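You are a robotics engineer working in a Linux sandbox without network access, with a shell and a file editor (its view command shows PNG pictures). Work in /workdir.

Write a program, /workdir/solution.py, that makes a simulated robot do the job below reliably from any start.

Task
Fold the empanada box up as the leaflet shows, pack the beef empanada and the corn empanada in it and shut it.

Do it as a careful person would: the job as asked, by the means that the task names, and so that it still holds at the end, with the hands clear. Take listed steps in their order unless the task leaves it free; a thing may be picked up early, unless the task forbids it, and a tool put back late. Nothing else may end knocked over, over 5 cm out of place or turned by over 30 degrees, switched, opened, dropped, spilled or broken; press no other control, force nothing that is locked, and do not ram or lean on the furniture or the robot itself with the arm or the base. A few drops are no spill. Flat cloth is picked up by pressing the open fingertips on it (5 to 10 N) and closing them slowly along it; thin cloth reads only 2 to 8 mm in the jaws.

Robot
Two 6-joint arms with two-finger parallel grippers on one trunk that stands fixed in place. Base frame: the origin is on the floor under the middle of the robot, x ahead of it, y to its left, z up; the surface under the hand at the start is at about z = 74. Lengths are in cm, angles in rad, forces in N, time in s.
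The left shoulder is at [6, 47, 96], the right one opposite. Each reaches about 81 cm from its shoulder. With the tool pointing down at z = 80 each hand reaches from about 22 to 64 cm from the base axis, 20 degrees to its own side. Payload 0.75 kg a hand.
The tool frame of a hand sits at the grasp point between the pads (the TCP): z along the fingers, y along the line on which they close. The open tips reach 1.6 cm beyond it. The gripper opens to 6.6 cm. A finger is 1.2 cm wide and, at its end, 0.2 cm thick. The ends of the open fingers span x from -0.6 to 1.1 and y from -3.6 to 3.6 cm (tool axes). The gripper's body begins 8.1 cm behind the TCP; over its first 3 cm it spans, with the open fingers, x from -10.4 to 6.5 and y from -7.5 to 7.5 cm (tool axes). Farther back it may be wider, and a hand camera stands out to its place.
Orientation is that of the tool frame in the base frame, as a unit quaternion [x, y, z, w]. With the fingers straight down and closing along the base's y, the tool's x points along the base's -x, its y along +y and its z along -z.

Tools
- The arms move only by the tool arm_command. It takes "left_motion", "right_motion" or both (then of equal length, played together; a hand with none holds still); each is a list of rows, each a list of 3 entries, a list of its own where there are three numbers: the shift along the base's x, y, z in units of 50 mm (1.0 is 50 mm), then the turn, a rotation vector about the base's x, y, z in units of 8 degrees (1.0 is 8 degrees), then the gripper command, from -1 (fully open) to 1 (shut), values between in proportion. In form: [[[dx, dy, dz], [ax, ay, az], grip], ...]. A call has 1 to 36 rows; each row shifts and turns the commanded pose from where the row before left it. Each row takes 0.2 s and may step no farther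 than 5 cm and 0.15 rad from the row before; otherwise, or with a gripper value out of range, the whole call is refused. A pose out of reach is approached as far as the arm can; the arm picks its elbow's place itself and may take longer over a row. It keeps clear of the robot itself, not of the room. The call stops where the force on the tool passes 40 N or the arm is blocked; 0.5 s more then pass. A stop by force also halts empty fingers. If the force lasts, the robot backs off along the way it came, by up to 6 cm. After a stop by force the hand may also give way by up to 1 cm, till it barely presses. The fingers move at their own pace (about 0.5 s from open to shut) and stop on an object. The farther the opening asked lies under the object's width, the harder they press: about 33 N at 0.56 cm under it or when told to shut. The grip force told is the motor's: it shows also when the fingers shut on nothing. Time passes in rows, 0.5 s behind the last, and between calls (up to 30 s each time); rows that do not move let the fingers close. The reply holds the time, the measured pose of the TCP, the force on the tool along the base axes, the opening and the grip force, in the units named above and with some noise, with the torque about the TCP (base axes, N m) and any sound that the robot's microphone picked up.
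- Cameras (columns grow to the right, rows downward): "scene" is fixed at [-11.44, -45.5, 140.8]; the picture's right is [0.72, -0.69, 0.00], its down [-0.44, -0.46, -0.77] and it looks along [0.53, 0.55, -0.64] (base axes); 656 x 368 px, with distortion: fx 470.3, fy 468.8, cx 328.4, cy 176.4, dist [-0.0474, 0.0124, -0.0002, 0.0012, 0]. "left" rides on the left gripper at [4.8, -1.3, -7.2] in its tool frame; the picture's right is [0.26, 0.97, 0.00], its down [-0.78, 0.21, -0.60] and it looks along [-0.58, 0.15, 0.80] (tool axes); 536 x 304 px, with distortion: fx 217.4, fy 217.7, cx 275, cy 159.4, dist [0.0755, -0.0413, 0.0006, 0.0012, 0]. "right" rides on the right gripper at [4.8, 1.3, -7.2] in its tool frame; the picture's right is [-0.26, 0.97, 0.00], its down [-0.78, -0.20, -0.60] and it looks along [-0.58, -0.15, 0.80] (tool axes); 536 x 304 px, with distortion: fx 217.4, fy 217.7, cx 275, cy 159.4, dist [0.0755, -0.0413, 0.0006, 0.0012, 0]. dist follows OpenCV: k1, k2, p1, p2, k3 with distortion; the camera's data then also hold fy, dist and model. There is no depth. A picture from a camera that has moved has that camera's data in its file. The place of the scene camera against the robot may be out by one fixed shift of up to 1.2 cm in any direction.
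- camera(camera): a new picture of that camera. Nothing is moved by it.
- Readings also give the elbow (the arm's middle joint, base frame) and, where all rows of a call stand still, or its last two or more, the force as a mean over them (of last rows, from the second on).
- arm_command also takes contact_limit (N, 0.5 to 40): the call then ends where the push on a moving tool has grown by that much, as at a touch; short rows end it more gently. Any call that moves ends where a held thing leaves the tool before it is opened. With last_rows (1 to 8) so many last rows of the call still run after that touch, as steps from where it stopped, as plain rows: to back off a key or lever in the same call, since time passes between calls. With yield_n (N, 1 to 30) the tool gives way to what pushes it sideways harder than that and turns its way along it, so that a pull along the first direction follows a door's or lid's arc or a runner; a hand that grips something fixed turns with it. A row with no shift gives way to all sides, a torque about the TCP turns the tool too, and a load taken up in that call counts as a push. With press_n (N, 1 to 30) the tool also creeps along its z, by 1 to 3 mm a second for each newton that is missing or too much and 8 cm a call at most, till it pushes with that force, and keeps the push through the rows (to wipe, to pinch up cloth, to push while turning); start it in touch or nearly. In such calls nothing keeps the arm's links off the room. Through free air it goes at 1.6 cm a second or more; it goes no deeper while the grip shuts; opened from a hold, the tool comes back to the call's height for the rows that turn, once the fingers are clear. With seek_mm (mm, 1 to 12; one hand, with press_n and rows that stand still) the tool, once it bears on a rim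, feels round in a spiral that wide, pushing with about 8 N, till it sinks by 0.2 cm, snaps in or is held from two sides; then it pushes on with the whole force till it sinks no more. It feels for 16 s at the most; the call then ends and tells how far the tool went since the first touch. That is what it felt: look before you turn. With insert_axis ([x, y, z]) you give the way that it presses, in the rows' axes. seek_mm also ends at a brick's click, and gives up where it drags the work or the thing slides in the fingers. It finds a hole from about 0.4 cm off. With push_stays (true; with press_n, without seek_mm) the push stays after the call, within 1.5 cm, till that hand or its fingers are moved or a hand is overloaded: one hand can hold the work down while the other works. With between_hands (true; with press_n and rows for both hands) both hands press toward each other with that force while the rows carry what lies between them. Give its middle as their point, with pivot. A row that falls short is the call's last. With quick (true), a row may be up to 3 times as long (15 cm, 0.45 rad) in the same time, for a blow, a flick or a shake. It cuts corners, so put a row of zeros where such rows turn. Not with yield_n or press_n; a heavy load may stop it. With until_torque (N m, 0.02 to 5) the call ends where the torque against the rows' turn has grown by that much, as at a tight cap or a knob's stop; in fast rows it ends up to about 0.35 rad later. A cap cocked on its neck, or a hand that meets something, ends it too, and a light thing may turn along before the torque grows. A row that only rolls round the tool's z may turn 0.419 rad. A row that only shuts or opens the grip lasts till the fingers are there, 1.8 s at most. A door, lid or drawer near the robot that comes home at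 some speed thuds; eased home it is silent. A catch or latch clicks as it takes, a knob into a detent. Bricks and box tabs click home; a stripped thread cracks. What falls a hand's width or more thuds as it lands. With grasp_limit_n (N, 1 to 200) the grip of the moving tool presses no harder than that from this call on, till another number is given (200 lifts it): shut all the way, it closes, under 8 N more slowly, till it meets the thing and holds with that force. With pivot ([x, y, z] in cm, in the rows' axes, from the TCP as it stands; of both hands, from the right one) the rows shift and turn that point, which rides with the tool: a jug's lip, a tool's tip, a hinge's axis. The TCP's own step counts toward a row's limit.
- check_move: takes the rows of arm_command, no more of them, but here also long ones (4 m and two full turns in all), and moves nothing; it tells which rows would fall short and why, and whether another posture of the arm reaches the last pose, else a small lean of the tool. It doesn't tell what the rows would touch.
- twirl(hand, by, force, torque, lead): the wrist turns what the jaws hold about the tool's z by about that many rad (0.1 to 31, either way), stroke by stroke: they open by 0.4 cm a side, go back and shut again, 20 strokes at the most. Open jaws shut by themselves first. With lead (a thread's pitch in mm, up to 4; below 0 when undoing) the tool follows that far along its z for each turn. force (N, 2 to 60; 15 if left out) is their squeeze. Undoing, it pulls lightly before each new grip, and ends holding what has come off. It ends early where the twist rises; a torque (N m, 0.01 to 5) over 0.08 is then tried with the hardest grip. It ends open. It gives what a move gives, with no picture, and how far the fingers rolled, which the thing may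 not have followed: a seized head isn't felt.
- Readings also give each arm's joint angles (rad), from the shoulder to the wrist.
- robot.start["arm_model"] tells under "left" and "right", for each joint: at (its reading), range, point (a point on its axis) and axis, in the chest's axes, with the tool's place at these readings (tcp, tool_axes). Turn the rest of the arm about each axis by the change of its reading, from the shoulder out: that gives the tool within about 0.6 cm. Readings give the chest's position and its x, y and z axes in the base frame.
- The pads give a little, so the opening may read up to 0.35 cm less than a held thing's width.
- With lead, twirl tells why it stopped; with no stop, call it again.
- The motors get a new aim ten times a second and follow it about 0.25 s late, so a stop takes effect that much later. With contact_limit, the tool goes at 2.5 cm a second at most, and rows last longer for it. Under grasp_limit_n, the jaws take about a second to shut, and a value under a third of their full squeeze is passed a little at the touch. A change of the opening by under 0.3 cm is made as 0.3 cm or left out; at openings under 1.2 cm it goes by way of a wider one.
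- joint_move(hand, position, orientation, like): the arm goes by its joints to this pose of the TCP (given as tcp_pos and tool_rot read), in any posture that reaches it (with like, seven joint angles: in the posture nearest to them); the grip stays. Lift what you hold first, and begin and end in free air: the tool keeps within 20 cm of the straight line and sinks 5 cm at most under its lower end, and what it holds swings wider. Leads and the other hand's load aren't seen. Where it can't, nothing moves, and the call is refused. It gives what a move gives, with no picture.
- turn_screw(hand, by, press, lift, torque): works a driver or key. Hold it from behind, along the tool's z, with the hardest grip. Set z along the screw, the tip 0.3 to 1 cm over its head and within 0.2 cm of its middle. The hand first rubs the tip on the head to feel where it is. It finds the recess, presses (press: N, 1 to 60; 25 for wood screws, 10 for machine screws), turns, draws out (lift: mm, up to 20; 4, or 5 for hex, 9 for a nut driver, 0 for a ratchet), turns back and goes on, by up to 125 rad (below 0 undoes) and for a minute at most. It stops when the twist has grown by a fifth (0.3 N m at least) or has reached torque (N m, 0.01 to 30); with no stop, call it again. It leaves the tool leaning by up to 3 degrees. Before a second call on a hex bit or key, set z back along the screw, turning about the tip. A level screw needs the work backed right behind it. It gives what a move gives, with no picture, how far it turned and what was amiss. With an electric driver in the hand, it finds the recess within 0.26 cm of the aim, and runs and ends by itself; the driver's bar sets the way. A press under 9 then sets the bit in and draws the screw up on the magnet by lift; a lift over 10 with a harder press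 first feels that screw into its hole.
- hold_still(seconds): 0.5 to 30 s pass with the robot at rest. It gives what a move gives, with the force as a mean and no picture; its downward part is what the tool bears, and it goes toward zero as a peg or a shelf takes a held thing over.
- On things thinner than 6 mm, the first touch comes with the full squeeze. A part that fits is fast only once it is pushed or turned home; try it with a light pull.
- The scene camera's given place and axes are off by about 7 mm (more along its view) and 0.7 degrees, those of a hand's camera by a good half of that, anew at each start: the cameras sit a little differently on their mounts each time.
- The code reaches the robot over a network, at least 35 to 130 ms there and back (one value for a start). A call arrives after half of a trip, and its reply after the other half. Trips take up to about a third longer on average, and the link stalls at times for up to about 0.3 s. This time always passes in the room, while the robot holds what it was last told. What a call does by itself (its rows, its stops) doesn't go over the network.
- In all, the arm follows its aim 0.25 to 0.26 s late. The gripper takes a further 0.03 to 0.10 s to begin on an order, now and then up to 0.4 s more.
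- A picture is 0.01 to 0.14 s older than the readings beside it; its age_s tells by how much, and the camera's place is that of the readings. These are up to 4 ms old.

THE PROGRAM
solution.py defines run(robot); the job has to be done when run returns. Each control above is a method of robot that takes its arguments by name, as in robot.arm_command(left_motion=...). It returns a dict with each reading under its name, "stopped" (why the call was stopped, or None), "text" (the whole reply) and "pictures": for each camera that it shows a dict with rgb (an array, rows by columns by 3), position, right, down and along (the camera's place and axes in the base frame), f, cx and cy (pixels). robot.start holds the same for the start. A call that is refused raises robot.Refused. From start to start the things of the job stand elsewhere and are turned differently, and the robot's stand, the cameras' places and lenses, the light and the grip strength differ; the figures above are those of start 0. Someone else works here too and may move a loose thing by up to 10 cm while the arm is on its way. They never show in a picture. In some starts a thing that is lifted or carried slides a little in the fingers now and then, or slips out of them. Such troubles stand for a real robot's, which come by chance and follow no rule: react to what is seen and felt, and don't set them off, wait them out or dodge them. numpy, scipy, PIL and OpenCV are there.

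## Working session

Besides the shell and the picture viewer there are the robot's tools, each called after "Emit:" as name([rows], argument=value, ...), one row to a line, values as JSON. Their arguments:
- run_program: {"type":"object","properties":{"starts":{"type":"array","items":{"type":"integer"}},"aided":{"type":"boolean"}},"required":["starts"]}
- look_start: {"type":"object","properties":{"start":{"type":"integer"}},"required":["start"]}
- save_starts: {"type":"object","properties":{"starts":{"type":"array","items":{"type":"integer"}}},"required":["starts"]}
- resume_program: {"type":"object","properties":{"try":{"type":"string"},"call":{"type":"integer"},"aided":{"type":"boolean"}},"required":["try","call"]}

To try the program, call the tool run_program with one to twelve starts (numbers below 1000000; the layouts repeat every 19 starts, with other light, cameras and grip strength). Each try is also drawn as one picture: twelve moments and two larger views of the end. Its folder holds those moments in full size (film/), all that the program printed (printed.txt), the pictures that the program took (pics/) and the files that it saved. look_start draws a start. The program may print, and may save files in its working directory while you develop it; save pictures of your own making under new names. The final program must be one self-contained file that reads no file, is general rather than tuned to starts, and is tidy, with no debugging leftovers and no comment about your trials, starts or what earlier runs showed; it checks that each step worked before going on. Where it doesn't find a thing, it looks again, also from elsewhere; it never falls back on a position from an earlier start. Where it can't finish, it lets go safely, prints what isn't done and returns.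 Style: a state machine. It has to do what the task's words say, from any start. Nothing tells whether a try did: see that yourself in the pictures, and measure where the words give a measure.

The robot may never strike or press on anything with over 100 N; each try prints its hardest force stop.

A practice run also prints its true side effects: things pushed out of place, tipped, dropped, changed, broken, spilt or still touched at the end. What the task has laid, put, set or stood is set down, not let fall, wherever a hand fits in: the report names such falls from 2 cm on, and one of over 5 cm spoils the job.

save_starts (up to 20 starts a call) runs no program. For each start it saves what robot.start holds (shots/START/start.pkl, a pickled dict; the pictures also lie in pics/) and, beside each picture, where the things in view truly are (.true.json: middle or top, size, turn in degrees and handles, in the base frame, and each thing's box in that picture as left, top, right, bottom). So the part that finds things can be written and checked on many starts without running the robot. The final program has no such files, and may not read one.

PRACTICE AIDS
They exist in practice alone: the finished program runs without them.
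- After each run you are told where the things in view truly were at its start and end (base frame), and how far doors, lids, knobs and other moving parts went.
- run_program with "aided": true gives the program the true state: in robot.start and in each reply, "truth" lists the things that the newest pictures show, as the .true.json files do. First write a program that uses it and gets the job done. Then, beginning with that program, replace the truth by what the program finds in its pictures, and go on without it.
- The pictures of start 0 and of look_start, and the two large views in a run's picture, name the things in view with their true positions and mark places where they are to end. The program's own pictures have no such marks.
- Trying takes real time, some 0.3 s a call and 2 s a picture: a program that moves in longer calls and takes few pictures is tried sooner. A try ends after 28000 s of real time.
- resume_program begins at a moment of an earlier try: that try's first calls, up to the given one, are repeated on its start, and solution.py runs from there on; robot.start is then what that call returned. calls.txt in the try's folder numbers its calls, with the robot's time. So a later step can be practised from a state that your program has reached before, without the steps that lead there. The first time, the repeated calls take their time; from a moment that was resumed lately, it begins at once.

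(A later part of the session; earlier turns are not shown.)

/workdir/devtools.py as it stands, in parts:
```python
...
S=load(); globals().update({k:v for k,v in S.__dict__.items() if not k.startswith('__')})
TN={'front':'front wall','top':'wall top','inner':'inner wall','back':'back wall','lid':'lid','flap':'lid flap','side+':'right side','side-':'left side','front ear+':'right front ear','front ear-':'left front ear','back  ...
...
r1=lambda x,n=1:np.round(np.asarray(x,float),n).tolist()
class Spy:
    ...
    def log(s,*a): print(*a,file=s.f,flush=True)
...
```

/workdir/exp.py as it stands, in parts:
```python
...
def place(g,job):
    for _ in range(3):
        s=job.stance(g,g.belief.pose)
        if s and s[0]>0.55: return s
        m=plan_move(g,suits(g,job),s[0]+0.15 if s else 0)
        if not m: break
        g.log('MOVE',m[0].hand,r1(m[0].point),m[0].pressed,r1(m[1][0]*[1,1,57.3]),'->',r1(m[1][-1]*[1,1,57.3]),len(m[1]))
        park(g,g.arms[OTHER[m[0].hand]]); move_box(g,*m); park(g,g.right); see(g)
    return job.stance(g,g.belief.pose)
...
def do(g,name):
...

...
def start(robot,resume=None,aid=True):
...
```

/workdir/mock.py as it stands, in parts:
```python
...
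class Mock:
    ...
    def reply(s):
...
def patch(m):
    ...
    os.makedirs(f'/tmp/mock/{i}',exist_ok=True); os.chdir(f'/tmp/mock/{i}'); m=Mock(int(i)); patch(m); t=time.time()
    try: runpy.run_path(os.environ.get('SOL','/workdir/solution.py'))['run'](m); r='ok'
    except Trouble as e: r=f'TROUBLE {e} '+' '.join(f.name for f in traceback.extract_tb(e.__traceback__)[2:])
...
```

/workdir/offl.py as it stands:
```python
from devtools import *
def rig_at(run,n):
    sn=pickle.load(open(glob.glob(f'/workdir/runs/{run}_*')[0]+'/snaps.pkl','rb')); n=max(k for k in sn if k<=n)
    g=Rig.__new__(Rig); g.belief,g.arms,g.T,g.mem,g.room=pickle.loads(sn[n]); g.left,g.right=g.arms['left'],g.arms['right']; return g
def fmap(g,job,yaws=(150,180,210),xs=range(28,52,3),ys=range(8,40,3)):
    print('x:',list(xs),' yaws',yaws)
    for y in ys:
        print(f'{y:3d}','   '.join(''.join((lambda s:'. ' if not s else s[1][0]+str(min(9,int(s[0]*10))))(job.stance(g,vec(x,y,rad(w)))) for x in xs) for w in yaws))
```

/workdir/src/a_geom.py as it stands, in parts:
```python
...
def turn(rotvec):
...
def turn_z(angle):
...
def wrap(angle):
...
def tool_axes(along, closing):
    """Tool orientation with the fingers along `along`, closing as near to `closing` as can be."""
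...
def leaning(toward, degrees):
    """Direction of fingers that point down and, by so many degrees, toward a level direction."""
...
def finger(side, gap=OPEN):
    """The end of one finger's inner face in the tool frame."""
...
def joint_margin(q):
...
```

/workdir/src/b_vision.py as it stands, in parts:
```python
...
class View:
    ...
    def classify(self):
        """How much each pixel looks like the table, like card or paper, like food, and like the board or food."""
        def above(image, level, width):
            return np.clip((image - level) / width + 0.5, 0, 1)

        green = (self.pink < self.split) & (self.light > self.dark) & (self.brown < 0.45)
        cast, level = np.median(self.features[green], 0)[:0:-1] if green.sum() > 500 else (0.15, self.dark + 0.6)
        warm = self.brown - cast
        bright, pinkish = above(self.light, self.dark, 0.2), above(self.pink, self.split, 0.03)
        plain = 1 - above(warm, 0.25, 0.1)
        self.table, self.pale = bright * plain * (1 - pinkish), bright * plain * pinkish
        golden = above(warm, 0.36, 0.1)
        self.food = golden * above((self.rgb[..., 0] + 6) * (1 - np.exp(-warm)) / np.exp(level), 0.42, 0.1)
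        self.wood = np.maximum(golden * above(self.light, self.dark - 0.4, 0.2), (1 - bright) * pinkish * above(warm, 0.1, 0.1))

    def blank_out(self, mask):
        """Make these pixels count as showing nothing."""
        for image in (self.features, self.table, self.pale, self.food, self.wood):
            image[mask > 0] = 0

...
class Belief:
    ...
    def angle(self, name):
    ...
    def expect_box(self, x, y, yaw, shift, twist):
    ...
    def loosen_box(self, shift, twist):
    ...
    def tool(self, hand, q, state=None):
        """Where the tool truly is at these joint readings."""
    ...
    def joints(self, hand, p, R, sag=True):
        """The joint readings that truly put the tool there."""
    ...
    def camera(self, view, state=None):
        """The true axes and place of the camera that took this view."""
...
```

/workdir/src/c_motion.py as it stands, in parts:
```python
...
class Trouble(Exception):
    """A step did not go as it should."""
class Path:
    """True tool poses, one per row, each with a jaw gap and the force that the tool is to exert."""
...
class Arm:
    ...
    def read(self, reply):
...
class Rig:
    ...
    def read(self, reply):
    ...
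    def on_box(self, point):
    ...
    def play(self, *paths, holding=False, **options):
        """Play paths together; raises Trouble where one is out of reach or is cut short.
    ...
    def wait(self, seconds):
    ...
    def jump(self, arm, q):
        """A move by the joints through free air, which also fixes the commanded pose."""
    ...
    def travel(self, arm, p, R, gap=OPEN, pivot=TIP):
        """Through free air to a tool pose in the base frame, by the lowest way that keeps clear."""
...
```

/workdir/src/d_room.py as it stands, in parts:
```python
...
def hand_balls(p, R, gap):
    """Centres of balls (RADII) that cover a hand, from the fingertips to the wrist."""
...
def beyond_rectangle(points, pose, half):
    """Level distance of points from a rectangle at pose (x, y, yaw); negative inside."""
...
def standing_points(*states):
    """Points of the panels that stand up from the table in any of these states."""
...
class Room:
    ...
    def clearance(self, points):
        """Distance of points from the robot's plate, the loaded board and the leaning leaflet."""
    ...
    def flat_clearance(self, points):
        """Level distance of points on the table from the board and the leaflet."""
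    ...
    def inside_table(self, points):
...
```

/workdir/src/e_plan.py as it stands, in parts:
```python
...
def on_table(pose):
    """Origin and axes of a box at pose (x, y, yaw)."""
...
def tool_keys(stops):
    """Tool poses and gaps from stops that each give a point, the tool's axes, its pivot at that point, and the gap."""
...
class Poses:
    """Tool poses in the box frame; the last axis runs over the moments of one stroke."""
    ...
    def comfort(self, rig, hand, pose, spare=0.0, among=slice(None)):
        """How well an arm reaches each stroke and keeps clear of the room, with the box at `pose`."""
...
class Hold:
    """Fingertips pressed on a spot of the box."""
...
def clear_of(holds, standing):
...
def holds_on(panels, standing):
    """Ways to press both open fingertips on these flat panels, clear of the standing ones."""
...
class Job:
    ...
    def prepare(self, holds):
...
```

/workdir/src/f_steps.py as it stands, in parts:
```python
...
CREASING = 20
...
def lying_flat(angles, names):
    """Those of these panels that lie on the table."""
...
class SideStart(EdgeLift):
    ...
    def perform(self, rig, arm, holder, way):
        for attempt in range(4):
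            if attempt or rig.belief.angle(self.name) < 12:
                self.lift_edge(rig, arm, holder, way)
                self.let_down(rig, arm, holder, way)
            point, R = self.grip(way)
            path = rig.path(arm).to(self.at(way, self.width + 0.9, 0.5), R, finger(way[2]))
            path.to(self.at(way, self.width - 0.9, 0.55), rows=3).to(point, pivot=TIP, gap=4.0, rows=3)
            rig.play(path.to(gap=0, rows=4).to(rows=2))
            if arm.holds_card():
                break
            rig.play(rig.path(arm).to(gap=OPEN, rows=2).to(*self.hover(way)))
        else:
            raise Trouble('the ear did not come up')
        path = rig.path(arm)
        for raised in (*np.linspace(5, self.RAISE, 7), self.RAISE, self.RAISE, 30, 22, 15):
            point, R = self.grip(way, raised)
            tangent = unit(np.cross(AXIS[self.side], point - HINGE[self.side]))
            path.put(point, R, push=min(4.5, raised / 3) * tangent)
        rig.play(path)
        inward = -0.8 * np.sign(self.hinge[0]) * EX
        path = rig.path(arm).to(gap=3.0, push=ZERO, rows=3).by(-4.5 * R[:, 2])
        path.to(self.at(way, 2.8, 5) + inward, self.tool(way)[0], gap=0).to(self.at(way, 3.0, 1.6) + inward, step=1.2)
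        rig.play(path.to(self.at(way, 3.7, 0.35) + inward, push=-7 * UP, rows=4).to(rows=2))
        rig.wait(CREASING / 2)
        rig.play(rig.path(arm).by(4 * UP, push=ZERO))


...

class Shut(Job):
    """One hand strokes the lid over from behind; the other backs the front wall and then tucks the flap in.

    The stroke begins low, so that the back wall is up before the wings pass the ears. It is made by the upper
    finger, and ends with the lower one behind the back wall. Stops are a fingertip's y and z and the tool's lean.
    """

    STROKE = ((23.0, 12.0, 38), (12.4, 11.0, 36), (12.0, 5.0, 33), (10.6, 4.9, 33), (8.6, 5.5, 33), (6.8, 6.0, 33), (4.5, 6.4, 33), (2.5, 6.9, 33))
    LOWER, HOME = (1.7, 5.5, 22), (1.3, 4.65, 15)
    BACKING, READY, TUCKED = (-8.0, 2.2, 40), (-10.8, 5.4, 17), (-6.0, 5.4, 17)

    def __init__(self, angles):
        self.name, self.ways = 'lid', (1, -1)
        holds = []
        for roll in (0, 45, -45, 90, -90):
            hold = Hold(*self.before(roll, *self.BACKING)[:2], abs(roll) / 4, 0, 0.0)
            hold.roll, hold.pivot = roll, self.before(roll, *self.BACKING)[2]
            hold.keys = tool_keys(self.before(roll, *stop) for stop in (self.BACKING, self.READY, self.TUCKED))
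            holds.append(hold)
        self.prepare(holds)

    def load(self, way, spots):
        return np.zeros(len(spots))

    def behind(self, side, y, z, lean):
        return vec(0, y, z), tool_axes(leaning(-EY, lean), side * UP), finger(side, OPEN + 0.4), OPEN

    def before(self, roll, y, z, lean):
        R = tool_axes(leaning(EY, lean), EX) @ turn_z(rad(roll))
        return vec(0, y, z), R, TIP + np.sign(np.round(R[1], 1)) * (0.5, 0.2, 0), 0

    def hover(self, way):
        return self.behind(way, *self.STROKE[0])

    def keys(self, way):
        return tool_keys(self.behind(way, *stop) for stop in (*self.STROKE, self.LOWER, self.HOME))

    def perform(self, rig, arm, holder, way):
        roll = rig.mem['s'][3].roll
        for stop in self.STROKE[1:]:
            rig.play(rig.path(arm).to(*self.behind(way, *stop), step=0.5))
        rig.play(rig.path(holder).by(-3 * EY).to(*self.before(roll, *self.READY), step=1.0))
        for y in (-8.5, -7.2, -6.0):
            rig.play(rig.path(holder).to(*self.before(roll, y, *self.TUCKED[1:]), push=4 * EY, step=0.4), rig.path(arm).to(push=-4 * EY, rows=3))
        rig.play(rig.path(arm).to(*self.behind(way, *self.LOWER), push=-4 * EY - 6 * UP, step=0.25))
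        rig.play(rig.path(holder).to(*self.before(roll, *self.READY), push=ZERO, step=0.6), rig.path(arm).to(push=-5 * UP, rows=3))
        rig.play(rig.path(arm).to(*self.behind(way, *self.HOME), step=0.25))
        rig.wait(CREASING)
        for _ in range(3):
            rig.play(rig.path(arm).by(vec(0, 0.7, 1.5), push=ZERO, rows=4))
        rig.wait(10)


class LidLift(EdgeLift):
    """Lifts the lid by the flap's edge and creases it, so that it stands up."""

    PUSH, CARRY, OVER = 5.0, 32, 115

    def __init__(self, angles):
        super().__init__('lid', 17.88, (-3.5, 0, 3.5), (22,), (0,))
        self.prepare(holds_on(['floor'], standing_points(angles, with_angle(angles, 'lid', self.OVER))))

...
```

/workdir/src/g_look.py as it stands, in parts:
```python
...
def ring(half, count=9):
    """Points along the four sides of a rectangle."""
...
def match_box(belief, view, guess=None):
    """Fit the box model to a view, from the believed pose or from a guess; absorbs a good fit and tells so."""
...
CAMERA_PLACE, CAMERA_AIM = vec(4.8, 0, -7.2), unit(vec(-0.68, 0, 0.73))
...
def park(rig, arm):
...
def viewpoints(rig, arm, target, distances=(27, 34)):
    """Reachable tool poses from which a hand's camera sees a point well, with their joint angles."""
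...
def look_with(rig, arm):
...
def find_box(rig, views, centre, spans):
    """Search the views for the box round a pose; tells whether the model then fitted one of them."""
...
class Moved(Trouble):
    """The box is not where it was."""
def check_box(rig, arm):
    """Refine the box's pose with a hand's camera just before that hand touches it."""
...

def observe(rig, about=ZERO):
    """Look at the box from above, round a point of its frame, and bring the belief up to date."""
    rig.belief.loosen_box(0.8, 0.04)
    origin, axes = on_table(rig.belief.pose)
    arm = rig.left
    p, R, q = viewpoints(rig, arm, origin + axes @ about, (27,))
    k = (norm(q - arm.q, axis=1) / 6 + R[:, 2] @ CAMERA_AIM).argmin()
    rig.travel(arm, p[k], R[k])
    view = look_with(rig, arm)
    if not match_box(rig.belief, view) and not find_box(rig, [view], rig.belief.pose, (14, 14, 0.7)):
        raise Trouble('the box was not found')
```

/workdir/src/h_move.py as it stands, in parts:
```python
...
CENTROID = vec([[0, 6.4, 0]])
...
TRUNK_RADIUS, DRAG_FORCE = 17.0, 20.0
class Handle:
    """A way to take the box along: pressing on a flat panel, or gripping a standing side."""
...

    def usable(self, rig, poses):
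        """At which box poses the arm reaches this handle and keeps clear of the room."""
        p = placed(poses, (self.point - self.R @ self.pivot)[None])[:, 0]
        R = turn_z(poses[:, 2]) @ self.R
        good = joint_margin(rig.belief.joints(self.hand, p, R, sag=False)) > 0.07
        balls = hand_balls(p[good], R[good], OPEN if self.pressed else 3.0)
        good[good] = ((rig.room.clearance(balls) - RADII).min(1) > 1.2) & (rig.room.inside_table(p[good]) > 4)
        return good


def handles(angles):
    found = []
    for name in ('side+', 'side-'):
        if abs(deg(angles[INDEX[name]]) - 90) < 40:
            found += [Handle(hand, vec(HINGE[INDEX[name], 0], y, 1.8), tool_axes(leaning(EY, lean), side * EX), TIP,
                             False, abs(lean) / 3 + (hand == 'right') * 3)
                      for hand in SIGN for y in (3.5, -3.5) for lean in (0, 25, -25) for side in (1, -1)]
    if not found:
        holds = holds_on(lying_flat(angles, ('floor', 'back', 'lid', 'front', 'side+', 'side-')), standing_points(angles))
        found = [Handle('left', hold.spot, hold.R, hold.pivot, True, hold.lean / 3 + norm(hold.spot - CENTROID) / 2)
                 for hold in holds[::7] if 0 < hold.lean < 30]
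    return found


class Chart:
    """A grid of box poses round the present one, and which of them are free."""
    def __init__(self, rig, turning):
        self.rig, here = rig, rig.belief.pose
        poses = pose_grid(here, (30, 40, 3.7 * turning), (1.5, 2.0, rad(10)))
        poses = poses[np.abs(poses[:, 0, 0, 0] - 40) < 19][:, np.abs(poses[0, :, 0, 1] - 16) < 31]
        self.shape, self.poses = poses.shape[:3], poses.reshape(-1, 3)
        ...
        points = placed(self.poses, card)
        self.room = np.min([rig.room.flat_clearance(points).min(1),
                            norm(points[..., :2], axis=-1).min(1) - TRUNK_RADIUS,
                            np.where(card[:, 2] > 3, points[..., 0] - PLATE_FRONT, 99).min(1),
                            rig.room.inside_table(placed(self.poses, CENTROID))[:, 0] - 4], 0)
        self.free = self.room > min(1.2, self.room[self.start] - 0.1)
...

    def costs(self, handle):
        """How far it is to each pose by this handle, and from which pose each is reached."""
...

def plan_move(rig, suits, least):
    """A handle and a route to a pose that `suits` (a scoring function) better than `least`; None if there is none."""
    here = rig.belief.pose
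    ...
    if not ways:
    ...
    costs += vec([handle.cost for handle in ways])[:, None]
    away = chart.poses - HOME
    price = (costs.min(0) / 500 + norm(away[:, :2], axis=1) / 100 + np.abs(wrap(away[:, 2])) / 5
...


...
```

```bash
cd /workdir && cat > src/i_pack.py <<'EOF'


# ---------------------------------------------------------------- packing

PASTRY_HALF, PASTRY_WAIST = vec(4.7, 2.2), 1.1
BOARD_TOP, FLOOR_TOP = 0.8, 2 * HALF
PASTRY_GRIP, CARRY_HEIGHT = 4.0, 5.9


def in_tray(rig, pose):
    return beyond_rectangle(pose, rig.belief.pose, vec(8.0, 7.5)) < 0


def support(rig, pose):
    """How high above the table a thing rests there."""
    if in_tray(rig, pose):
        return FLOOR_TOP
    return BOARD_TOP * (rig.room.board is not None and beyond_rectangle(pose, rig.room.board, BOARD_HALF) < 0)


def find_pastries(rig, view):
    """Poses (x, y, yaw) of the empanadas that a view shows, the browner one, which is the beef, first."""
    R, eye = rig.belief.camera(view)
    found = []
    for contour in cv2.findContours(view.pastry, cv2.RETR_EXTERNAL, cv2.CHAIN_APPROX_NONE)[0]:
        rays, height = view.rays(contour[:, 0], R), BOARD_TOP
        if len(rays) < 30 or rays[:, 2].max() > -0.2:
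            continue
        for _ in range(2):
            rim = (eye + rays * (TABLE + height + PASTRY_WAIST - eye[2]) / rays[:, 2:])[:, :2]
            moments = cv2.moments(cv2.convexHull(rim.astype(np.float32)))
            yaw = 0.5 * np.arctan2(2 * moments['mu11'], moments['mu20'] - moments['mu02'])
            axes = turn_z(yaw)[:2, :2]
            low, high = (rim @ axes).min(0), (rim @ axes).max(0)
            pose = vec(*axes @ (low + high) / 2, yaw)
            height = support(rig, pose)
        if (np.abs(high - low - 2 * PASTRY_HALF) < (2.4, 1.7)).all() and rig.room.inside_table(pose) > 0:
            inside = cv2.drawContours(np.zeros_like(view.pastry), [contour], 0, 1, -1) > 0
            found.append((np.median(view.pink[inside]), pose))
    return [pose for _, pose in sorted(found, key=lambda pair: -pair[0])]


class Pack:
    """The right hand takes an empanada by its flanks and sets it down in one half of the tray.

    A way is the tool's lean along the empanada and across it, its side, and the empanada's place and turn in the tray.
    """

    name, BESIDE, BEHIND = 'empanada', 3.2, 0.6

    def __init__(self, rig, pastry, halves):
        self.pastry, self.height = pastry, support(rig, pastry)
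        ways = [(lean, roll, side, half, end) for lean in (0, 12, -12, 22, -22, 32, -32) for roll in (0, 8, -8, 15, -15)
                for side in (1, -1) for half in halves for end in (1, -1) if half * end * roll <= 0]
        picks, places = (Poses([tool_keys([(*pose(way, lift), TIP, OPEN) for lift in (0, 6)]) for way in ways])
                         for pose in (self.grip, self.place))
        origin, axes = on_table(pastry)
        q = rig.belief.joints('right', origin + (picks.p + self.height * UP) @ axes.T, axes @ picks.R, sag=False)
        room = rig.room.clearance(origin + (picks.balls[:, :, BODY] + self.height * UP) @ axes.T)
        lid = cKDTree(standing_points(rig.belief.angles)).query(places.balls[:, :, BODY])[0]
        self.ease = np.minimum((joint_margin(q).min(1) + 0.01) / 0.07, (np.minimum(room, lid) - RADII[BODY]).min((1, 2)) / 2)
        self.ways, self.places = ways, places
        self.liking = -vec([abs(way[0]) / 300 + abs(way[1]) / 30 for way in ways])

    def grip(self, way, lift=0.0):
        """The fingertips' place and the tool's axes in the empanada's own frame."""
        lean, roll = rad(way[:2])
        return ((0.3 + 0.5 * abs(np.sin(lean)) + 2.1 * abs(np.sin(roll)) + lift) * UP,
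                turn(roll * EX) @ tool_axes(leaning(EX, way[0]), way[2] * EY))

    def place(self, way, lift=0.0):
        point, R = self.grip(way, lift)
        return point + vec(way[3] * self.BESIDE, self.BEHIND, FLOOR_TOP), turn_z(way[4] * np.pi / 2) @ R

    def stance(self, rig, pose, least=0.0):
        """The best (score, hand, way, no hold) with the box at `pose`; None if all score under `least`."""
        ways = np.flatnonzero(self.ease > least)
        if len(ways) == 0 or abs(wrap(pose[2])) > rad(65):
            return None
        score = np.minimum(np.minimum(self.ease[ways], 1), self.places.comfort(rig, 'right', pose, among=ways))
        best = np.where(score > least, score + self.liking[ways], -np.inf).argmax()
        return (score[best], 'right', self.ways[ways[best]], None) if score[best] > least else None

    def on_pastry(self, arm):
        origin, axes = on_table(self.pastry)
        return Path(arm, origin + self.height * UP, axes)

    def take(self, rig, arm, way):
        """Look at the empanada from just above, and grip it gently."""
        (origin, axes), (point, R) = on_table(self.pastry), self.grip(way, self.height)
        rig.travel(arm, origin + axes @ (point - R @ (TIP + vec(-2, 0, 9))), axes @ R)
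        seen = [pose for pose in find_pastries(rig, rig.view(arm.hand)) if norm((pose - self.pastry)[:2]) < 3]
        if not seen or abs(wrap(2 * (seen[0][2] - self.pastry[2]))) > 0.8:
            raise Moved('the empanada is not where it was')
        self.pastry = vec(*seen[0][:2], self.pastry[2] + wrap(2 * (seen[0][2] - self.pastry[2])) / 2)
        rig.play(self.on_pastry(arm).to(*self.grip(way, 3.5), TIP).to(*self.grip(way, abs(way[1]) / 45), step=0.8))
        rig.play(self.on_pastry(arm).to(*self.grip(way), gap=0, rows=3).to(rows=7), grasp_limit_n=PASTRY_GRIP)
        if not 2.8 < arm.opening < 5.6:
            raise Trouble('the empanada is not in the fingers')

    def carry(self, rig, arm, way):
        """Lift the empanada just higher than the walls and swing it over its place."""
        rig.play(self.on_pastry(arm).to(*self.grip(way, CARRY_HEIGHT - self.height), step=0.8), holding=True)
        (origin, axes), (point, R) = on_table(rig.belief.pose), self.place(way, CARRY_HEIGHT - FLOOR_TOP)
        goal = rig.belief.joints(arm.hand, origin + axes @ (point - R @ TIP), axes @ R)
        point, R = self.grip(way)
        underside, path = (ring(PASTRY_HALF, 2) - point) @ R + TIP, Path(arm)
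        for q in np.linspace(arm.aim_q, goal, 3 + int(np.abs((goal - arm.aim_q) * [28, 28, 22, 12, 12, 10]).max()))[1:]:
            p, R = rig.belief.tool(arm.hand, q)
            path.put(p + R @ TIP + (TABLE + CARRY_HEIGHT - (p + underside @ R.T)[:, 2].min()) * UP, R)
        rig.play(path.to(rows=2), holding=True)

    def perform(self, rig, arm, holder, way):
        self.take(rig, arm, way)
        self.carry(rig, arm, way)
        check_box(rig, arm)
        path = rig.path(arm).to(*self.place(way, CARRY_HEIGHT - FLOOR_TOP)).to(*self.place(way, 0.8), step=0.8)
        rig.play(path.to(*self.place(way, -0.15), step=0.3).to(rows=2), holding=True)
        rig.play(rig.path(arm).to(gap=min(arm.opening + 1.3, OPEN), rows=4))
        rig.play(rig.path(arm).to(*self.place(way, 7), step=1.0).to(gap=OPEN), grasp_limit_n=200)
EOF
python3 - <<'EOF'
s=open('src/b_vision.py').read()
s=s.replace("""        self.food = golden * above((self.rgb[..., 0] + 6) * (1 - np.exp(-warm)) / np.exp(level), 0.42, 0.1)
""","""        food = (golden > 0.5) & ((self.rgb[..., 0] + 6) * (1 - np.exp(-warm)) > 0.37 * np.exp(level))
        self.pastry = cv2.morphologyEx(food.astype(np.uint8), cv2.MORPH_OPEN, np.ones((3, 3)))
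        self.features[cv2.morphologyEx(self.pastry, cv2.MORPH_OPEN, np.ones((15, 15))) > 0] = 0
""").replace("self.pale, self.food, self.wood)","self.pale, self.pastry, self.wood)")
open('src/b_vision.py','w').write(s)
s=open('src/g_look.py').read()
old=s[s.index("def observe(rig"):]
new='''def look_down(rig, arm, target):
    """A view of a point by a hand's camera, as steeply from above as the arm can."""
    p, R, q = viewpoints(rig, arm, target, (27,))
    if len(q) == 0:
        raise Trouble(f'the {arm.hand} hand has no place to look from')
    k = (norm(q - arm.q, axis=1) / 6 + R[:, 2] @ CAMERA_AIM).argmin()
    rig.travel(arm, p[k], R[k])
    return look_with(rig, arm)


def observe(rig, about=ZERO):
    """Look at the box from above, round a point of its frame, and bring the belief up to date."""
    rig.belief.loosen_box(0.8, 0.04)
    origin, axes = on_table(rig.belief.pose)
    view = look_down(rig, rig.left, origin + axes @ about)
    if not match_box(rig.belief, view) and not find_box(rig, [view], rig.belief.pose, (14, 14, 0.7)):
        raise Trouble('the box was not found')
    return view
'''
open('src/g_look.py','w').write(s.replace(old,new))
s=open('src/h_move.py').read()
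s=s.replace("""        self.room = np.min([rig.room.flat_clearance(points).min(1),
                            norm(points[..., :2], axis=-1).min(1) - TRUNK_RADIUS,
                            np.where(card[:, 2] > 3, points[..., 0] - PLATE_FRONT, 99).min(1),
""","""        self.room = np.min([rig.room.flat_clearance(points[:, card[:, 2] < 4]).min(1),
                            rig.room.clearance(points[:, card[:, 2] > 3]).min(1, initial=99),
                            norm(points[..., :2], axis=-1).min(1) - TRUNK_RADIUS,
""")
s=s.replace("""                      for hand in SIGN for y in (3.5, -3.5) for lean in (0, 25, -25) for side in (1, -1)]
    if not found:
        holds = holds_on(lying_flat(angles, ('floor', 'back', 'lid', 'front', 'side+', 'side-')), standing_points(angles))
        found = [Handle('left', hold.spot, hold.R, hold.pivot, True, hold.lean / 3 + norm(hold.spot - CENTROID) / 2)
                 for hold in holds[::7] if 0 < hold.lean < 30]
    return found
""","""                      for hand in SIGN for y in (3.5, -3.5) for lean in (0, 25, -25) for side in (1, -1)]
    standing = standing_points(angles)
    if found:
        return [handle for handle in found if handle.clear_of(standing)]
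    holds = holds_on(lying_flat(angles, ('floor', 'back', 'lid', 'front', 'side+', 'side-')), standing)
    return [Handle('left', hold.spot, hold.R, hold.pivot, True, hold.lean / 3 + norm(hold.spot - CENTROID) / 2)
            for hold in holds[::7] if 0 < hold.lean < 30]
""")
s=s.replace("""    def usable(self, rig, poses):""","""    def clear_of(self, standing):
        balls = hand_balls(self.point + np.outer((0, 5), UP) - self.R @ self.pivot, self.R, OPEN)[:, BODY]
        return (cKDTree(standing).query(balls)[0] - RADII[BODY]).min() > 1

    def usable(self, rig, poses):""")
s=s.replace("""    rig.play(path)
    rig.belief.expect_box(*route[-1], 1.0, 0.05)""","""    rig.play(path, holding=not handle.pressed)
    rig.belief.expect_box(*route[-1], 1.0, 0.05)""")
open('src/h_move.py','w').write(s)

s=open('src/f_steps.py').read()
old=s[s.index("class Shut(Job):"):s.index("class LidLift")]
new='''class Shut(Job):
    """One hand strokes the lid over from behind; the other backs the front wall and then tucks the flap in.

    The stroke begins low, so that the back wall is up before the wings pass the ears. It is made by the upper
    finger, and ends with the lower one behind the back wall. Stops are a fingertip's y and z and the tool's lean.
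    """

    STROKE = ((23.0, 12.0, 38), (14.0, 11.0, 36), (12.0, 5.0, 33), (10.6, 4.9, 33), (8.6, 5.5, 33), (6.8, 6.0, 33),
              (4.5, 6.2, 33), (2.4, 6.0, 33))
    GIVING, LOWER, HOME = (2.1, 6.6, 35), (1.8, 5.5, 25), (1.4, 4.7, 15)
    BACKING, READY, TUCKED = (-8.0, 2.2, 40), (-10.8, 5.3, 24), (-6.1, 5.3, 24)

    def __init__(self, angles):
        self.name, self.ways = 'lid', (1, -1)
        holds = []
        for roll in (0, 180, 45, -45, 90, -90):
            hold = Hold(*self.before(roll, *self.BACKING)[:2], 20 * (roll % 180 > 0), 0, 0.0)
            hold.roll, hold.pivot = roll, self.before(roll, *self.BACKING)[2]
            hold.keys = tool_keys(self.before(roll, *stop) for stop in (self.BACKING, self.READY, self.TUCKED))
            holds.append(hold)
        self.prepare(holds)

    def load(self, way, spots):
        return np.zeros(len(spots))

    def behind(self, side, y, z, lean):
        return vec(0, y, z), tool_axes(leaning(-EY, lean), side * UP), finger(side, OPEN + 0.4), OPEN

    def before(self, roll, y, z, lean):
        R = tool_axes(leaning(EY, lean), EX) @ turn_z(rad(roll))
        return vec(0, y, z), R, TIP + np.sign(np.round(R[1], 1)) * (0.5, 0.2, 0), 0

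    def hover(self, way):
        return self.behind(way, *self.STROKE[0])

    def keys(self, way):
        return tool_keys(self.behind(way, *stop) for stop in (*self.STROKE, self.LOWER, self.HOME))

    def perform(self, rig, arm, holder, way):
        roll = rig.mem['s'][3].roll
        for stop in self.STROKE[1:-1]:
            rig.play(rig.path(arm).to(*self.behind(way, *stop), step=0.5))
        rig.play(rig.path(holder).by(-3 * EY).to(*self.before(roll, *self.READY), step=1.0))
        rig.play(rig.path(arm).to(*self.behind(way, *self.STROKE[-1]), step=0.4))
        for y, share in ((-8.5, 0.3), (-7.2, 0.8), (-6.1, 1.0)):
            stop = vec(self.STROKE[-1]) * (1 - share) + vec(self.GIVING) * share
            rig.play(rig.path(holder).to(*self.before(roll, y, *self.TUCKED[1:]), push=3 * EY, step=0.4),
                     rig.path(arm).to(*self.behind(way, *stop), push=-3 * EY, rows=4))
        rig.play(rig.path(arm).to(*self.behind(way, *self.LOWER), push=-3 * EY - 4 * UP, step=0.25))
        rig.play(rig.path(holder).to(*self.before(roll, *self.READY), push=ZERO, step=0.6), rig.path(arm).to(push=-4 * UP, rows=3))
        rig.play(rig.path(arm).to(*self.behind(way, *self.HOME), step=0.25))
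        rig.wait(CREASING)
        rig.play(rig.path(arm).by(vec(0, 2, 4.5), push=ZERO, rows=8))


'''
open('src/f_steps.py','w').write(s.replace(old,new))
EOF
cat >> exp.py <<'EOF'

def pack(g):
    halves=[1,-1]
    for _ in range(2):
        park(g,g.left)
        v=look_down(g,g.right,vec(*g.room.board[:2],TABLE+2)); loose=[p for p in find_pastries(g,v) if not in_tray(g,p)]
        g.log('LOOSE',[r1(p*[1,1,57.3]) for p in loose],{k:(t['centre'],t['yaw']) for k,t in g.spy.T.items() if k[:4] in('beef','corn')})
        job=Pack(g,loose[0],halves); shut=Shut(g.belief.angles)
        class Both:
            def stance(s,g,pose,least=0):
                a=job.stance(g,pose,least); b=a and shut.stance(g,pose,least)
                return b and (min(a[0],b[0]),*a[1:])
        s=job.stance(g,g.belief.pose)
        if not s or s[0]<0.55: park(g,g.right); s=place(g,Both()); park(g,g.left)
        g.log('JOB pack',f'{s[0]:.2f}',s[1],s[2]); job.perform(g,g.right,None,s[2]); halves=[-s[2][3]]
        g.log('picked at',r1(job.pastry*[1,1,57.3]))
        v=look_down(g,g.right,vec(*g.belief.pose[:2],TABLE+2)); match_box(g.belief,v)
        g.log('PACKED',[r1(g.on_box(vec(*p[:2],0))[:2])+[round(deg(p[2]-g.belief.pose[2]))] for p in find_pastries(g,v)],{k:(r1(g.on_box(vec(t['centre']))),t['yaw'],t['tilt']) for k,t in g.spy.T.items() if k[:4] in('beef','corn')})
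    park(g,g.right)
EOF
cat > /tmp/m2.py <<'EOF'
import sys; sys.path.insert(0,'/workdir')
from offl import *
g=rig_at('053',489); print({n:round(g.belief.angle(n)) for n in TN})
t=time.time(); job=Pack(g,vec(34.4,-21.6,rad(32)),[1,-1]); print(time.time()-t,len(job.ways),(job.ease>0).sum())
fmap(g,job,(-30,0,30),range(28,50,3),range(0,24,3))
fmap(g,Shut(g.belief.angles),(-30,0,30),range(28,50,3),range(0,24,3))
shut=Shut(g.belief.angles)
def suits(pose,least):
    a=job.stance(g,pose,least); b=a and shut.stance(g,pose,least); return min(a[0],b[0]) if b else 0
t=time.time(); m=plan_move(g,suits,0); print(time.time()-t, m and (m[0].hand,m[0].point,r1(m[1][::3]*[1,1,57.3],0),r1(m[1][-1]*[1,1,57.3],0)))
EOF
python3 /tmp/m2.py
```

```text
{'front': 92, 'top': 81, 'inner': 97, 'back': 24, 'lid': 38, 'flap': 34, 'side+': 87, 'side-': 87, 'front ear+': 87, 'front ear-': 87, 'back ear+': 86, 'back ear-': 85, 'wing+': 102, 'wing-': 102}
0.037845611572265625 168 103
x: [28, 31, 34, 37, 40, 43, 46, 49]  yaws (-30, 0, 30)
  0 r9r9r9r9r9r9r9r9   r9r9r9r9r9r9r9r9   r9r9r9r9r9r9r9r0
  3 r9r9r9r9r9r9r9r9   r9r9r9r9r9r9r9r9   r9r9r9r9r9r9r2. 
  6 r9r9r9r9r9r6r9r5   r9r9r9r9r9r9r9r2   r9r9r9r9r9r2. . 
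  9 r9r7r9r9r6r6r0.    r9r9r9r9r9r8r1.    r9r9r9r9r1. . . 
 12 r9r9r9r6r4. . .    r9r9r9r9r6. . .    r9r9r6. . . . . 
 15 r5r9r4. . . . .    r9r8r7r1. . . .    r5r1. . . . . . 
 18 r5. . . . . . .    r3r0. . . . . .    . . . . . . . . 
 21 . . . . . . . .    . . . . . . . .    . . . . . . . . 
x: [28, 31, 34, 37, 40, 43, 46, 49]  yaws (-30, 0, 30)
  0 . . . . . . . .    l6l5l5l3l3l6l9l9   . . . . . . . . 
  3 . . . . . . . .    l7l6l6l6l5l8l9l9   . . . . . . . . 
  6 . . . . . . . .    l9l9l7l9l9l9l9l9   . . . . . . . . 
  9 . . . . . . . .    l9l9l9l9l9l9l9.    . . . . . . . . 
 12 . . . . . . . .    l8l9l9l9l9l8. .    . . . . . . . . 
 15 . . . . . . l0.    l8l9l9l9l6. . .    . . . . . . . . 
 18 . . . . l0. . .    l9l9l9l2. . . .    . . . . . . . . 
 21 . . l1. . . . .    l8l4. . . . . .    . . . . . . . . 
1.6494336128234863 None
```

```bash
cd /workdir && cat > /tmp/m3.py <<'EOF'
import sys; sys.path.insert(0,'/workdir')
from offl import *
g=rig_at('053',489); job=Shut(g.belief.angles)
for yaw in (-30,-15,0,15,30,180):
    o,ax=on_table(vec(35,10,rad(yaw)))
    for nm,P,hand in (('work',job.work,'left' if yaw<90 else 'right'),('hold',job.hold,'right' if yaw<90 else 'left')):
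        q=g.belief.joints(hand,o+P.p@ax.T,ax@P.R,sag=False); k=joint_margin(q).min(1).argmax()
        print(yaw,nm,r1(P.comfort(g,hand,vec(35,10,rad(yaw)))),'qmin',r1(np.nanmin(q[k],0),2),'qmax',r1(np.nanmax(q[k],0),2))
print(r1(job.together))
here=g.belief.pose; H=handles(g.belief.angles); W=[h for h in H if h.usable(g,here[None])[0]]; print(len(H),len(W))
c=Chart(g,True); print(c.room[c.start],c.free.mean())
for h in W:
    cost,_=c.costs(h); ok=np.isfinite(cost); print(h.hand,h.point,r1(h.R[:,2]),r1(h.R[:,1]),ok.sum(),r1(deg([c.poses[ok,2].min(),c.poses[ok,2].max()])))
EOF
python3 /tmp/m3.py
```

```text
-30 work [-0.6, 4.2] qmin [0.1, 0.57, 1.45, 0.27, 0.87, -0.72] qmax [0.71, 0.66, 1.71, 0.67, 1.4, -0.1]
-30 hold [-1.0, -1.1, -1.0, -1.0, -1.1, -1.0] qmin [1.13, 0.57, 1.47, -2.07, 0.1, -2.24] qmax [1.14, 0.69, 1.81, -0.09, 0.6, -0.24]
-15 work [-1.0, 4.0] qmin [0.01, 0.38, 1.8, 0.28, 0.71, -0.73] qmax [0.73, 0.52, 1.99, 0.81, 1.14, 0.14]
-15 hold [0.1, 0.1, -1.0, 0.2, -1.0, 0.2] qmin [0.98, 0.59, 1.44, 0.17, 0.24, 0.6] qmax [1.03, 0.71, 1.77, 1.47, 0.64, 1.93]
0 work [-1.0, 2.5] qmin [-0.04, 0.16, 1.91, 0.26, 0.52, -0.75] qmax [0.76, 0.47, 2.32, 1.07, 0.92, 0.44]
0 hold [0.2, 2.2, -1.1, 1.0, -1.0, 1.6] qmin [0.87, 0.66, 1.3, 0.32, 0.51, -0.1] qmax [0.96, 0.77, 1.61, 1.11, 0.78, 0.74]
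15 work [-1.0, 0.8] qmin [-0.0, -0.09, 1.98, 0.18, 0.31, -0.88] qmax [0.82, 0.43, 2.68, 1.58, 0.72, 0.8]
15 hold [0.3, 2.0, 1.0, 1.7, -1.0, 1.6] qmin [0.79, 0.76, 1.16, 0.39, 0.78, 1.41] qmax [0.9, 0.86, 1.4, 0.93, 0.95, 1.99]
30 work [-1.0, -0.9] qmin [0.35, -0.41, 2.03, 0.03, 0.11, -1.33] qmax [0.89, 0.4, 2.97, 2.48, 0.46, 1.25]
30 hold [1.1, 1.2, 0.9, 1.0, -1.0, 1.1] qmin [0.75, 0.92, 0.9, 0.4, 1.08, 2.17] qmax [0.87, 1.02, 1.06, 0.78, 1.19, 2.55]
180 work [0.4, -1.0] qmin [0.55, 0.29, 1.03, 0.14, 0.53, -0.29] qmax [1.01, 0.92, 2.1, 1.03, 1.02, 0.93]
180 hold [2.6, 2.7, 2.8, 2.6, 2.8, -1.0] qmin [0.5, 0.33, 2.04, 0.58, 0.55, -0.86] qmax [0.67, 0.5, 2.19, 1.36, 0.6, 0.07]
[[1.3, 0.6, 1.4, 1.5, 1.0, 1.0], [1.3, 0.6, 1.5, 1.4, 1.0, 1.0]]
32 8
3.253561353547621 0.46568642160540136
left [-8.15  3.5   1.8 ] [0.0, 0.0, -1.0] [1.0, 0.0, 0.0] 7811 [-32.0, 268.0]
left [-8.15  3.5   1.8 ] [0.0, 0.4, -0.9] [1.0, 0.0, 0.0] 10463 [-32.0, 388.0]
left [-8.15  3.5   1.8 ] [0.0, 0.4, -0.9] [-1.0, -0.0, 0.0] 8059 [58.0, 388.0]
left [-8.15 -3.5   1.8 ] [0.0, 0.0, -1.0] [1.0, 0.0, 0.0] 7514 [-32.0, 268.0]
left [-8.15 -3.5   1.8 ] [0.0, 0.0, -1.0] [-1.0, -0.0, 0.0] 9302 [48.0, 388.0]
left [-8.15 -3.5   1.8 ] [0.0, 0.4, -0.9] [1.0, 0.0, 0.0] 8348 [-32.0, 388.0]
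left [-8.15 -3.5   1.8 ] [0.0, 0.4, -0.9] [-1.0, -0.0, 0.0] 6713 [58.0, 388.0]
left [-8.15 -3.5   1.8 ] [-0.0, -0.4, -0.9] [1.0, 0.0, 0.0] 6865 [-32.0, 258.0]
```

```bash
cd /workdir && python3 - <<'EOF'
s=open('src/h_move.py').read()
s=s.replace("def plan_move(rig, suits, least):","def plan_move(rig, suits, least, home=HOME):").replace("away = chart.poses - HOME","away = chart.poses - home")
open('src/h_move.py','w').write(s)
s=open('exp.py').read()
s=s.replace("m=plan_move(g,suits(g,job),s[0]+0.15 if s else 0)","m=plan_move(g,suits(g,job),s[0]+0.15 if s else 0,getattr(job,'home',HOME))").replace("        class Both:\n","        class Both:\n            home=vec(35,9,0)\n")
open('exp.py','w').write(s)
EOF
sed -i 's/plan_move(g,suits,0)/plan_move(g,suits,0,vec(35,9,0))/; s/^fmap/#fmap/' /tmp/m2.py; python3 /tmp/m2.py
cat > solution.py <<'EOF'
import sys; sys.path.insert(0,'/workdir')
from exp import *
def run(robot):
    g=start(robot,('053',489))
    for a in g.arms.values(): g.jump(a,a.aim_q)
    pack(g)
    do(g,'shut')
EOF
cat > /tmp/dry.py <<'EOF'
"dry run of a resumed driver: python3 /tmp/dry.py RUN CALL"
import sys,os; sys.path.insert(0,'/workdir')
import mock; from mock import *
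del os.environ['MOCK']
run,n=sys.argv[1],int(sys.argv[2]); i=int(glob.glob(f'/workdir/runs/{run}_*')[0].split('start')[1])%19
from offl import rig_at
g0=rig_at(run,n); m=Mock(i)
for h,a in g0.arms.items(): m.c[h]=(a.read_p,a.read_R)
m.start=dict(m.reply(),truth=[]); patch(m); os.makedirs('/tmp/mock/r',exist_ok=True); os.chdir('/tmp/mock/r')
import exp
st=dict(k=0)
def fp(rig,view):
    T=[vec(*t['centre'][:2],rad(t['yaw'])) for k,t in sorted(m.th.items()) if k[:4] in('beef','corn')]
    return T[getattr(rig,'npacked',0):]
S.find_pastries=exp.find_pastries=fp; exp.match_box=S.match_box
_p=Pack.perform
def perf(s,rig,*a): _p(s,rig,*a); rig.npacked=getattr(rig,'npacked',0)+1
Pack.perform=perf
runpy.run_path('/workdir/solution.py')['run'](m)
EOF
python3 /tmp/dry.py 053 489; grep -v 'look\|finish' /tmp/mock/r/log.txt | cut -c1-130 | head -60
```

```text
{'front': 92, 'top': 81, 'inner': 97, 'back': 24, 'lid': 38, 'flap': 34, 'side+': 87, 'side-': 87, 'front ear+': 87, 'front ear-': 87, 'back ear+': 86, 'back ear-': 85, 'wing+': 102, 'wing-': 102}
0.04625391960144043 168 103
1.8785791397094727 ('left', array([-8.15, -3.5 ,  1.8 ]), [[30.0, 14.0, 178.0], [33.0, 10.0, 208.0], [34.0, 8.0, 238.0], [34.0, 8.0, 268.0], [34.0, 8.0, 298.0], [34.0, 8.0, 328.0], [34.0, 8.0, 358.0]], [34.0, 8.0, 358.0])
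489 JUMP left [-0.007, -0.002, 0.005, 0.011, -0.004, -0.015]
490 JUMP right [0.002, -0.008, 0.01, -0.001, -0.003, 0.009]
LOOSE [[34.4, -21.6, 32.0], [38.7, -30.7, 17.0]] {'beef empanada': ([34.4, -21.6, 76.1], 32.0), 'corn empanada': ([38.7, -30.7, 76
MOVE left [-8.2, -3.5, 1.8] False [29.8, 14.5, 178.1] -> [34.3, 8.5, 358.1] 19
499 move_box |l e[-0.18,0.06,0.36] 0.6 F[0,-0,0] o0.3/0 | box? 
501 move_box |l e[0.1,-0.76,0.79] 1.3 F[-0,0,0] o0.3/0 | box? 
502 move_box |l e[0.25,-0.98,2.05] 2.7 F[-0,0,0] | box? 
504 JUMP left [-0.005, -0.033, -0.001, 0.004, -0.008, -0.004]
JOB pack 1.00 right (-22, 0, 1, -1, -1)
511 take |r e[0.13,0.14,0.42] 0.5 F[-1,1,-1] | box? 
512 take |r e[0.13,0.14,0.42] 0.5 F[-1,1,-1] o4.2/0 | box? 
513 carry |r e[0.84,0.28,1.66] 2.3 F[-1,1,-1] o4.2/0 | box? 
514 carry |r e[0.11,0.85,1.38] 2.0 F[-1,-0,-1] o4.2/0 | box? 
516 perform |r e[0.28,0.71,1.18] 1.7 F[-1,-0,-1] o4.2/0 | box? 
517 perform |r e[0.27,0.7,1.17] 1.7 F[-1,-0,-1] o5.5/0 | box? 
518 perform |r e[0.26,1.05,3.21] 3.5 F[-1,-0,-1] | box? 
picked at [34.4, -21.6, 32.0]
PACKED [[5.7, -39.0, -341]] {'beef empanada': ([1.1, -30.1, 2.1], 32.0, 0), 'corn empanada': ([5.7, -39.0, 2.1], 17.0, 0)}
522 JUMP right [-0.004, -0.024, -0.001, 0.004, -0.007, -0.004]
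LOOSE [[38.7, -30.7, 17.0]] {'beef empanada': ([34.4, -21.6, 76.1], 32.0), 'corn empanada': ([38.7, -30.7, 76.1], 17.0)}
JOB pack 1.00 right (-32, 0, 1, 1, -1)
528 take |r e[0.55,0.21,0.61] 1.0 F[-1,0,-1] | box? 
529 take |r e[0.55,0.2,0.61] 1.0 F[-1,0,-1] o4.2/0 | box? 
530 carry |r e[0.78,0.31,1.66] 2.2 F[-1,0,-1] o4.2/0 | box? 
531 carry |r e[0.23,0.81,1.48] 2.0 F[-1,-0,-1] o4.2/0 | box? 
533 perform |r e[0.48,0.77,1.44] 2.0 F[-1,-0,-1] o4.2/0 | box? 
534 perform |r e[0.48,0.76,1.44] 2.0 F[-1,-0,-1] o5.5/0 | box? 
535 perform |r e[0.38,1,3.4] 3.5 F[-1,-0,-1] | box? 
picked at [38.7, -30.7, 17.0]
PACKED [] {'beef empanada': ([1.1, -30.1, 2.1], 32.0, 0), 'corn empanada': ([5.7, -39.0, 2.1], 17.0, 0)}
JOB lid 1.00 left -1 hold [0.0, -8.0, 2.2] 20 [0.0, 0.6, -0.8]
541 begin |r e[0.27,0.72,1] 1.5 F[-1,-0,-1] o0.3/0 | box? 
544 perform |l e[0.46,-0.35,0.55] 0.9 F[-0,0,0] | box? 
545 perform |l e[0.44,-0.41,0.52] 1.1 F[-0,0,0] | box? 
546 perform |l e[0.45,-0.43,0.54] 0.9 F[-0,0,0] | box? 
547 perform |l e[0.7,-0.55,1.39] 2.1 F[-0,0,0] | box? 
548 perform |l e[0.45,-0.47,0.75] 1.2 F[-0,0,0] | box? 
549 perform |l e[0.39,-0.47,0.63] 1.0 F[-0,0,0] | box? 
550 perform |r e[0.52,1.03,2.39] 3.0 F[-1,-0,-1] o0.3/0 | box? 
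551 perform |l e[0.38,-0.5,0.67] 1.1 F[-0,0,0] | box? 
552 perform |r e[-0.27,1.47,1.37] 2.5 F[-1,-0,-1] o0.3/0 |l e[-0.16,-0.76,1.34] 1.7 F[-0,0,0] | box? 
553 perform |r e[-0.31,1.49,1.43] 2.5 F[-1,-0,-1] o0.3/0 |l e[-0.13,-0.75,1.51] 1.9 F[-0,0,0] | box? 
554 perform |r e[-0.35,1.5,1.47] 2.6 F[-1,-0,-1] o0.3/0 |l e[-0.14,-0.75,1.51] 1.9 F[-0,0,0] | box? 
555 perform |l e[-0.33,-0.98,0.44] 1.2 F[-0,0,0] | box? 
556 perform |r e[0.63,0.43,1.94] 2.4 F[-1,-0,-1] o0.3/0 |l e[0.1,-0.33,0.26] 0.5 F[-0,0,0] | box? 
557 perform |l e[0.09,-0.33,0.27] 0.5 F[-0,0,0] | box? 
558 wait box? 
559 perform |l e[0.46,-0.07,1.33] 1.7 F[-0,0,0] | box? 
```

Emit:
resume_program(try="053_start0", call=489, aided=true)

```text
start 0: the program ran to its end; ended at 1689 s after 71 calls; force stops 0; side effects: none; picture: runs/055_start0/film.png
truly, at the start (base frame, cm): empanada box middle [41.8, 21.8, 74.1], turned 164.0 degrees; beef empanada middle [34.4, -21.6, 76.1], turned 32.0 degrees; empanada box inside top [41.7, 21.7, 74.3], turned 164.0 degrees; corn empanada middle [38.7, -30.7, 76.1], turned 17.0 degrees; serving board middle [36.5, -26.1, 74.4], turned 25.0 degrees; empanada box lid flap middle [34.0, -5.3, 74.1], turned to 0.0 degrees (shut 90.0, open 0.0); empanada box left lid wing middle [45.4, 0.4, 74.1], turned to 0.0 degrees (shut 90.0, open 0.0); empanada box lid middle [36.5, 3.3, 74.1], turned to 0.0 degrees (shut 90.0, open 0.0); empanada box right back ear middle [29.1, 15.2, 74.1], turned to 0.0 degrees (shut 90.0, open 0.0); empanada box back wall middle [39.1, 12.3, 74.1], turned to -0.0 degrees (shut 90.0, open 0.0); empanada box right lid wing middle [27.3, 5.6, 74.1], turned to 0.0 degrees (shut 90.0, open 0.0); empanada box right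 side middle [31.8, 24.7, 74.1], turned to 0.0 degrees (shut 90.0, open 0.0); empanada box left back ear middle [49.1, 9.5, 74.1], turned to 0.0 degrees (shut 90.0, open 0.0); empanada box left side middle [51.8, 19.0, 74.1], turned to 0.0 degrees (shut 90.0, open 0.0); empanada box front wall middle [44.5, 31.4, 74.1], turned to -0.0 degrees (shut 90.0, open 0.0); empanada box right front ear middle [34.6, 34.5, 74.1], turned to -0.0 degrees (shut 90.0, open 0.0)
truly, at the end (base frame, cm): empanada box inside top [34.7, 6.5, 74.3], turned -3.0 degrees; empanada box back wall middle [35.0, 14.0, 76.4], turned to 88.1 degrees (shut 90.0, open 0.0); empanada box lid middle [34.7, 6.9, 78.4], turned to 94.0 degrees (shut 90.0, open 0.0); empanada box left lid wing middle [27.3, 7.0, 76.7], turned to 101.3 degrees (shut 90.0, open 0.0); empanada box left side middle [26.5, 6.7, 76.4], turned to 89.5 degrees (shut 90.0, open 0.0); serving board middle [36.5, -26.1, 74.4], turned 25.0 degrees; empanada box right side middle [42.8, 5.9, 76.4], turned to 89.5 degrees (shut 90.0, open 0.0); empanada box wall top middle [34.3, -1.1, 78.7], turned to 81.7 degrees (shut 90.0, open 0.0); empanada box inner wall middle [34.4, -0.7, 76.5], turned to 97.3 degrees (shut 90.0, open 0.0); empanada box front wall middle [34.3, -1.4, 76.4], turned to 89.4 degrees (shut 90.0, open 0.0); empanada box leaflet middle [72.3, 13.8, 87.3], turned -95.0 degrees
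truly, parts that move: empanada box lid flap turns from 90 (shut) to 0 (open) degrees: 0 at the start, 0 to 120.4 on the way, 85.8 at the end; empanada box left lid wing turns from 90 (shut) to 0 (open) degrees: 0 at the start, 0 to 101.8 on the way, 101.3 at the end; empanada box lid turns from 90 (shut) to 0 (open) degrees: 0 at the start, 0 to 94 on the way, 94 at the end; empanada box right back ear turns from 90 (shut) to 0 (open) degrees: 0 at the start, 0 to 97.6 on the way, 90.3 at the end; empanada box back wall turns from 90 (shut) to 0 (open) degrees: -0 at the start, -0 to 90.5 on the way, 88.1 at the end; empanada box right lid wing turns from 90 (shut) to 0 (open) degrees: 0 at the start, 0 to 101.9 on the way, 101.3 at the end; empanada box right side turns from 90 (shut) to 0 (open) degrees: 0 at the start, 0 to 89.5 on the way, 89.5 at the end; empanada box left back ear turns from 90 (shut) to 0 (open) degrees: 0 at the start, 0 to 90 on the way, 89.4 at the end
```

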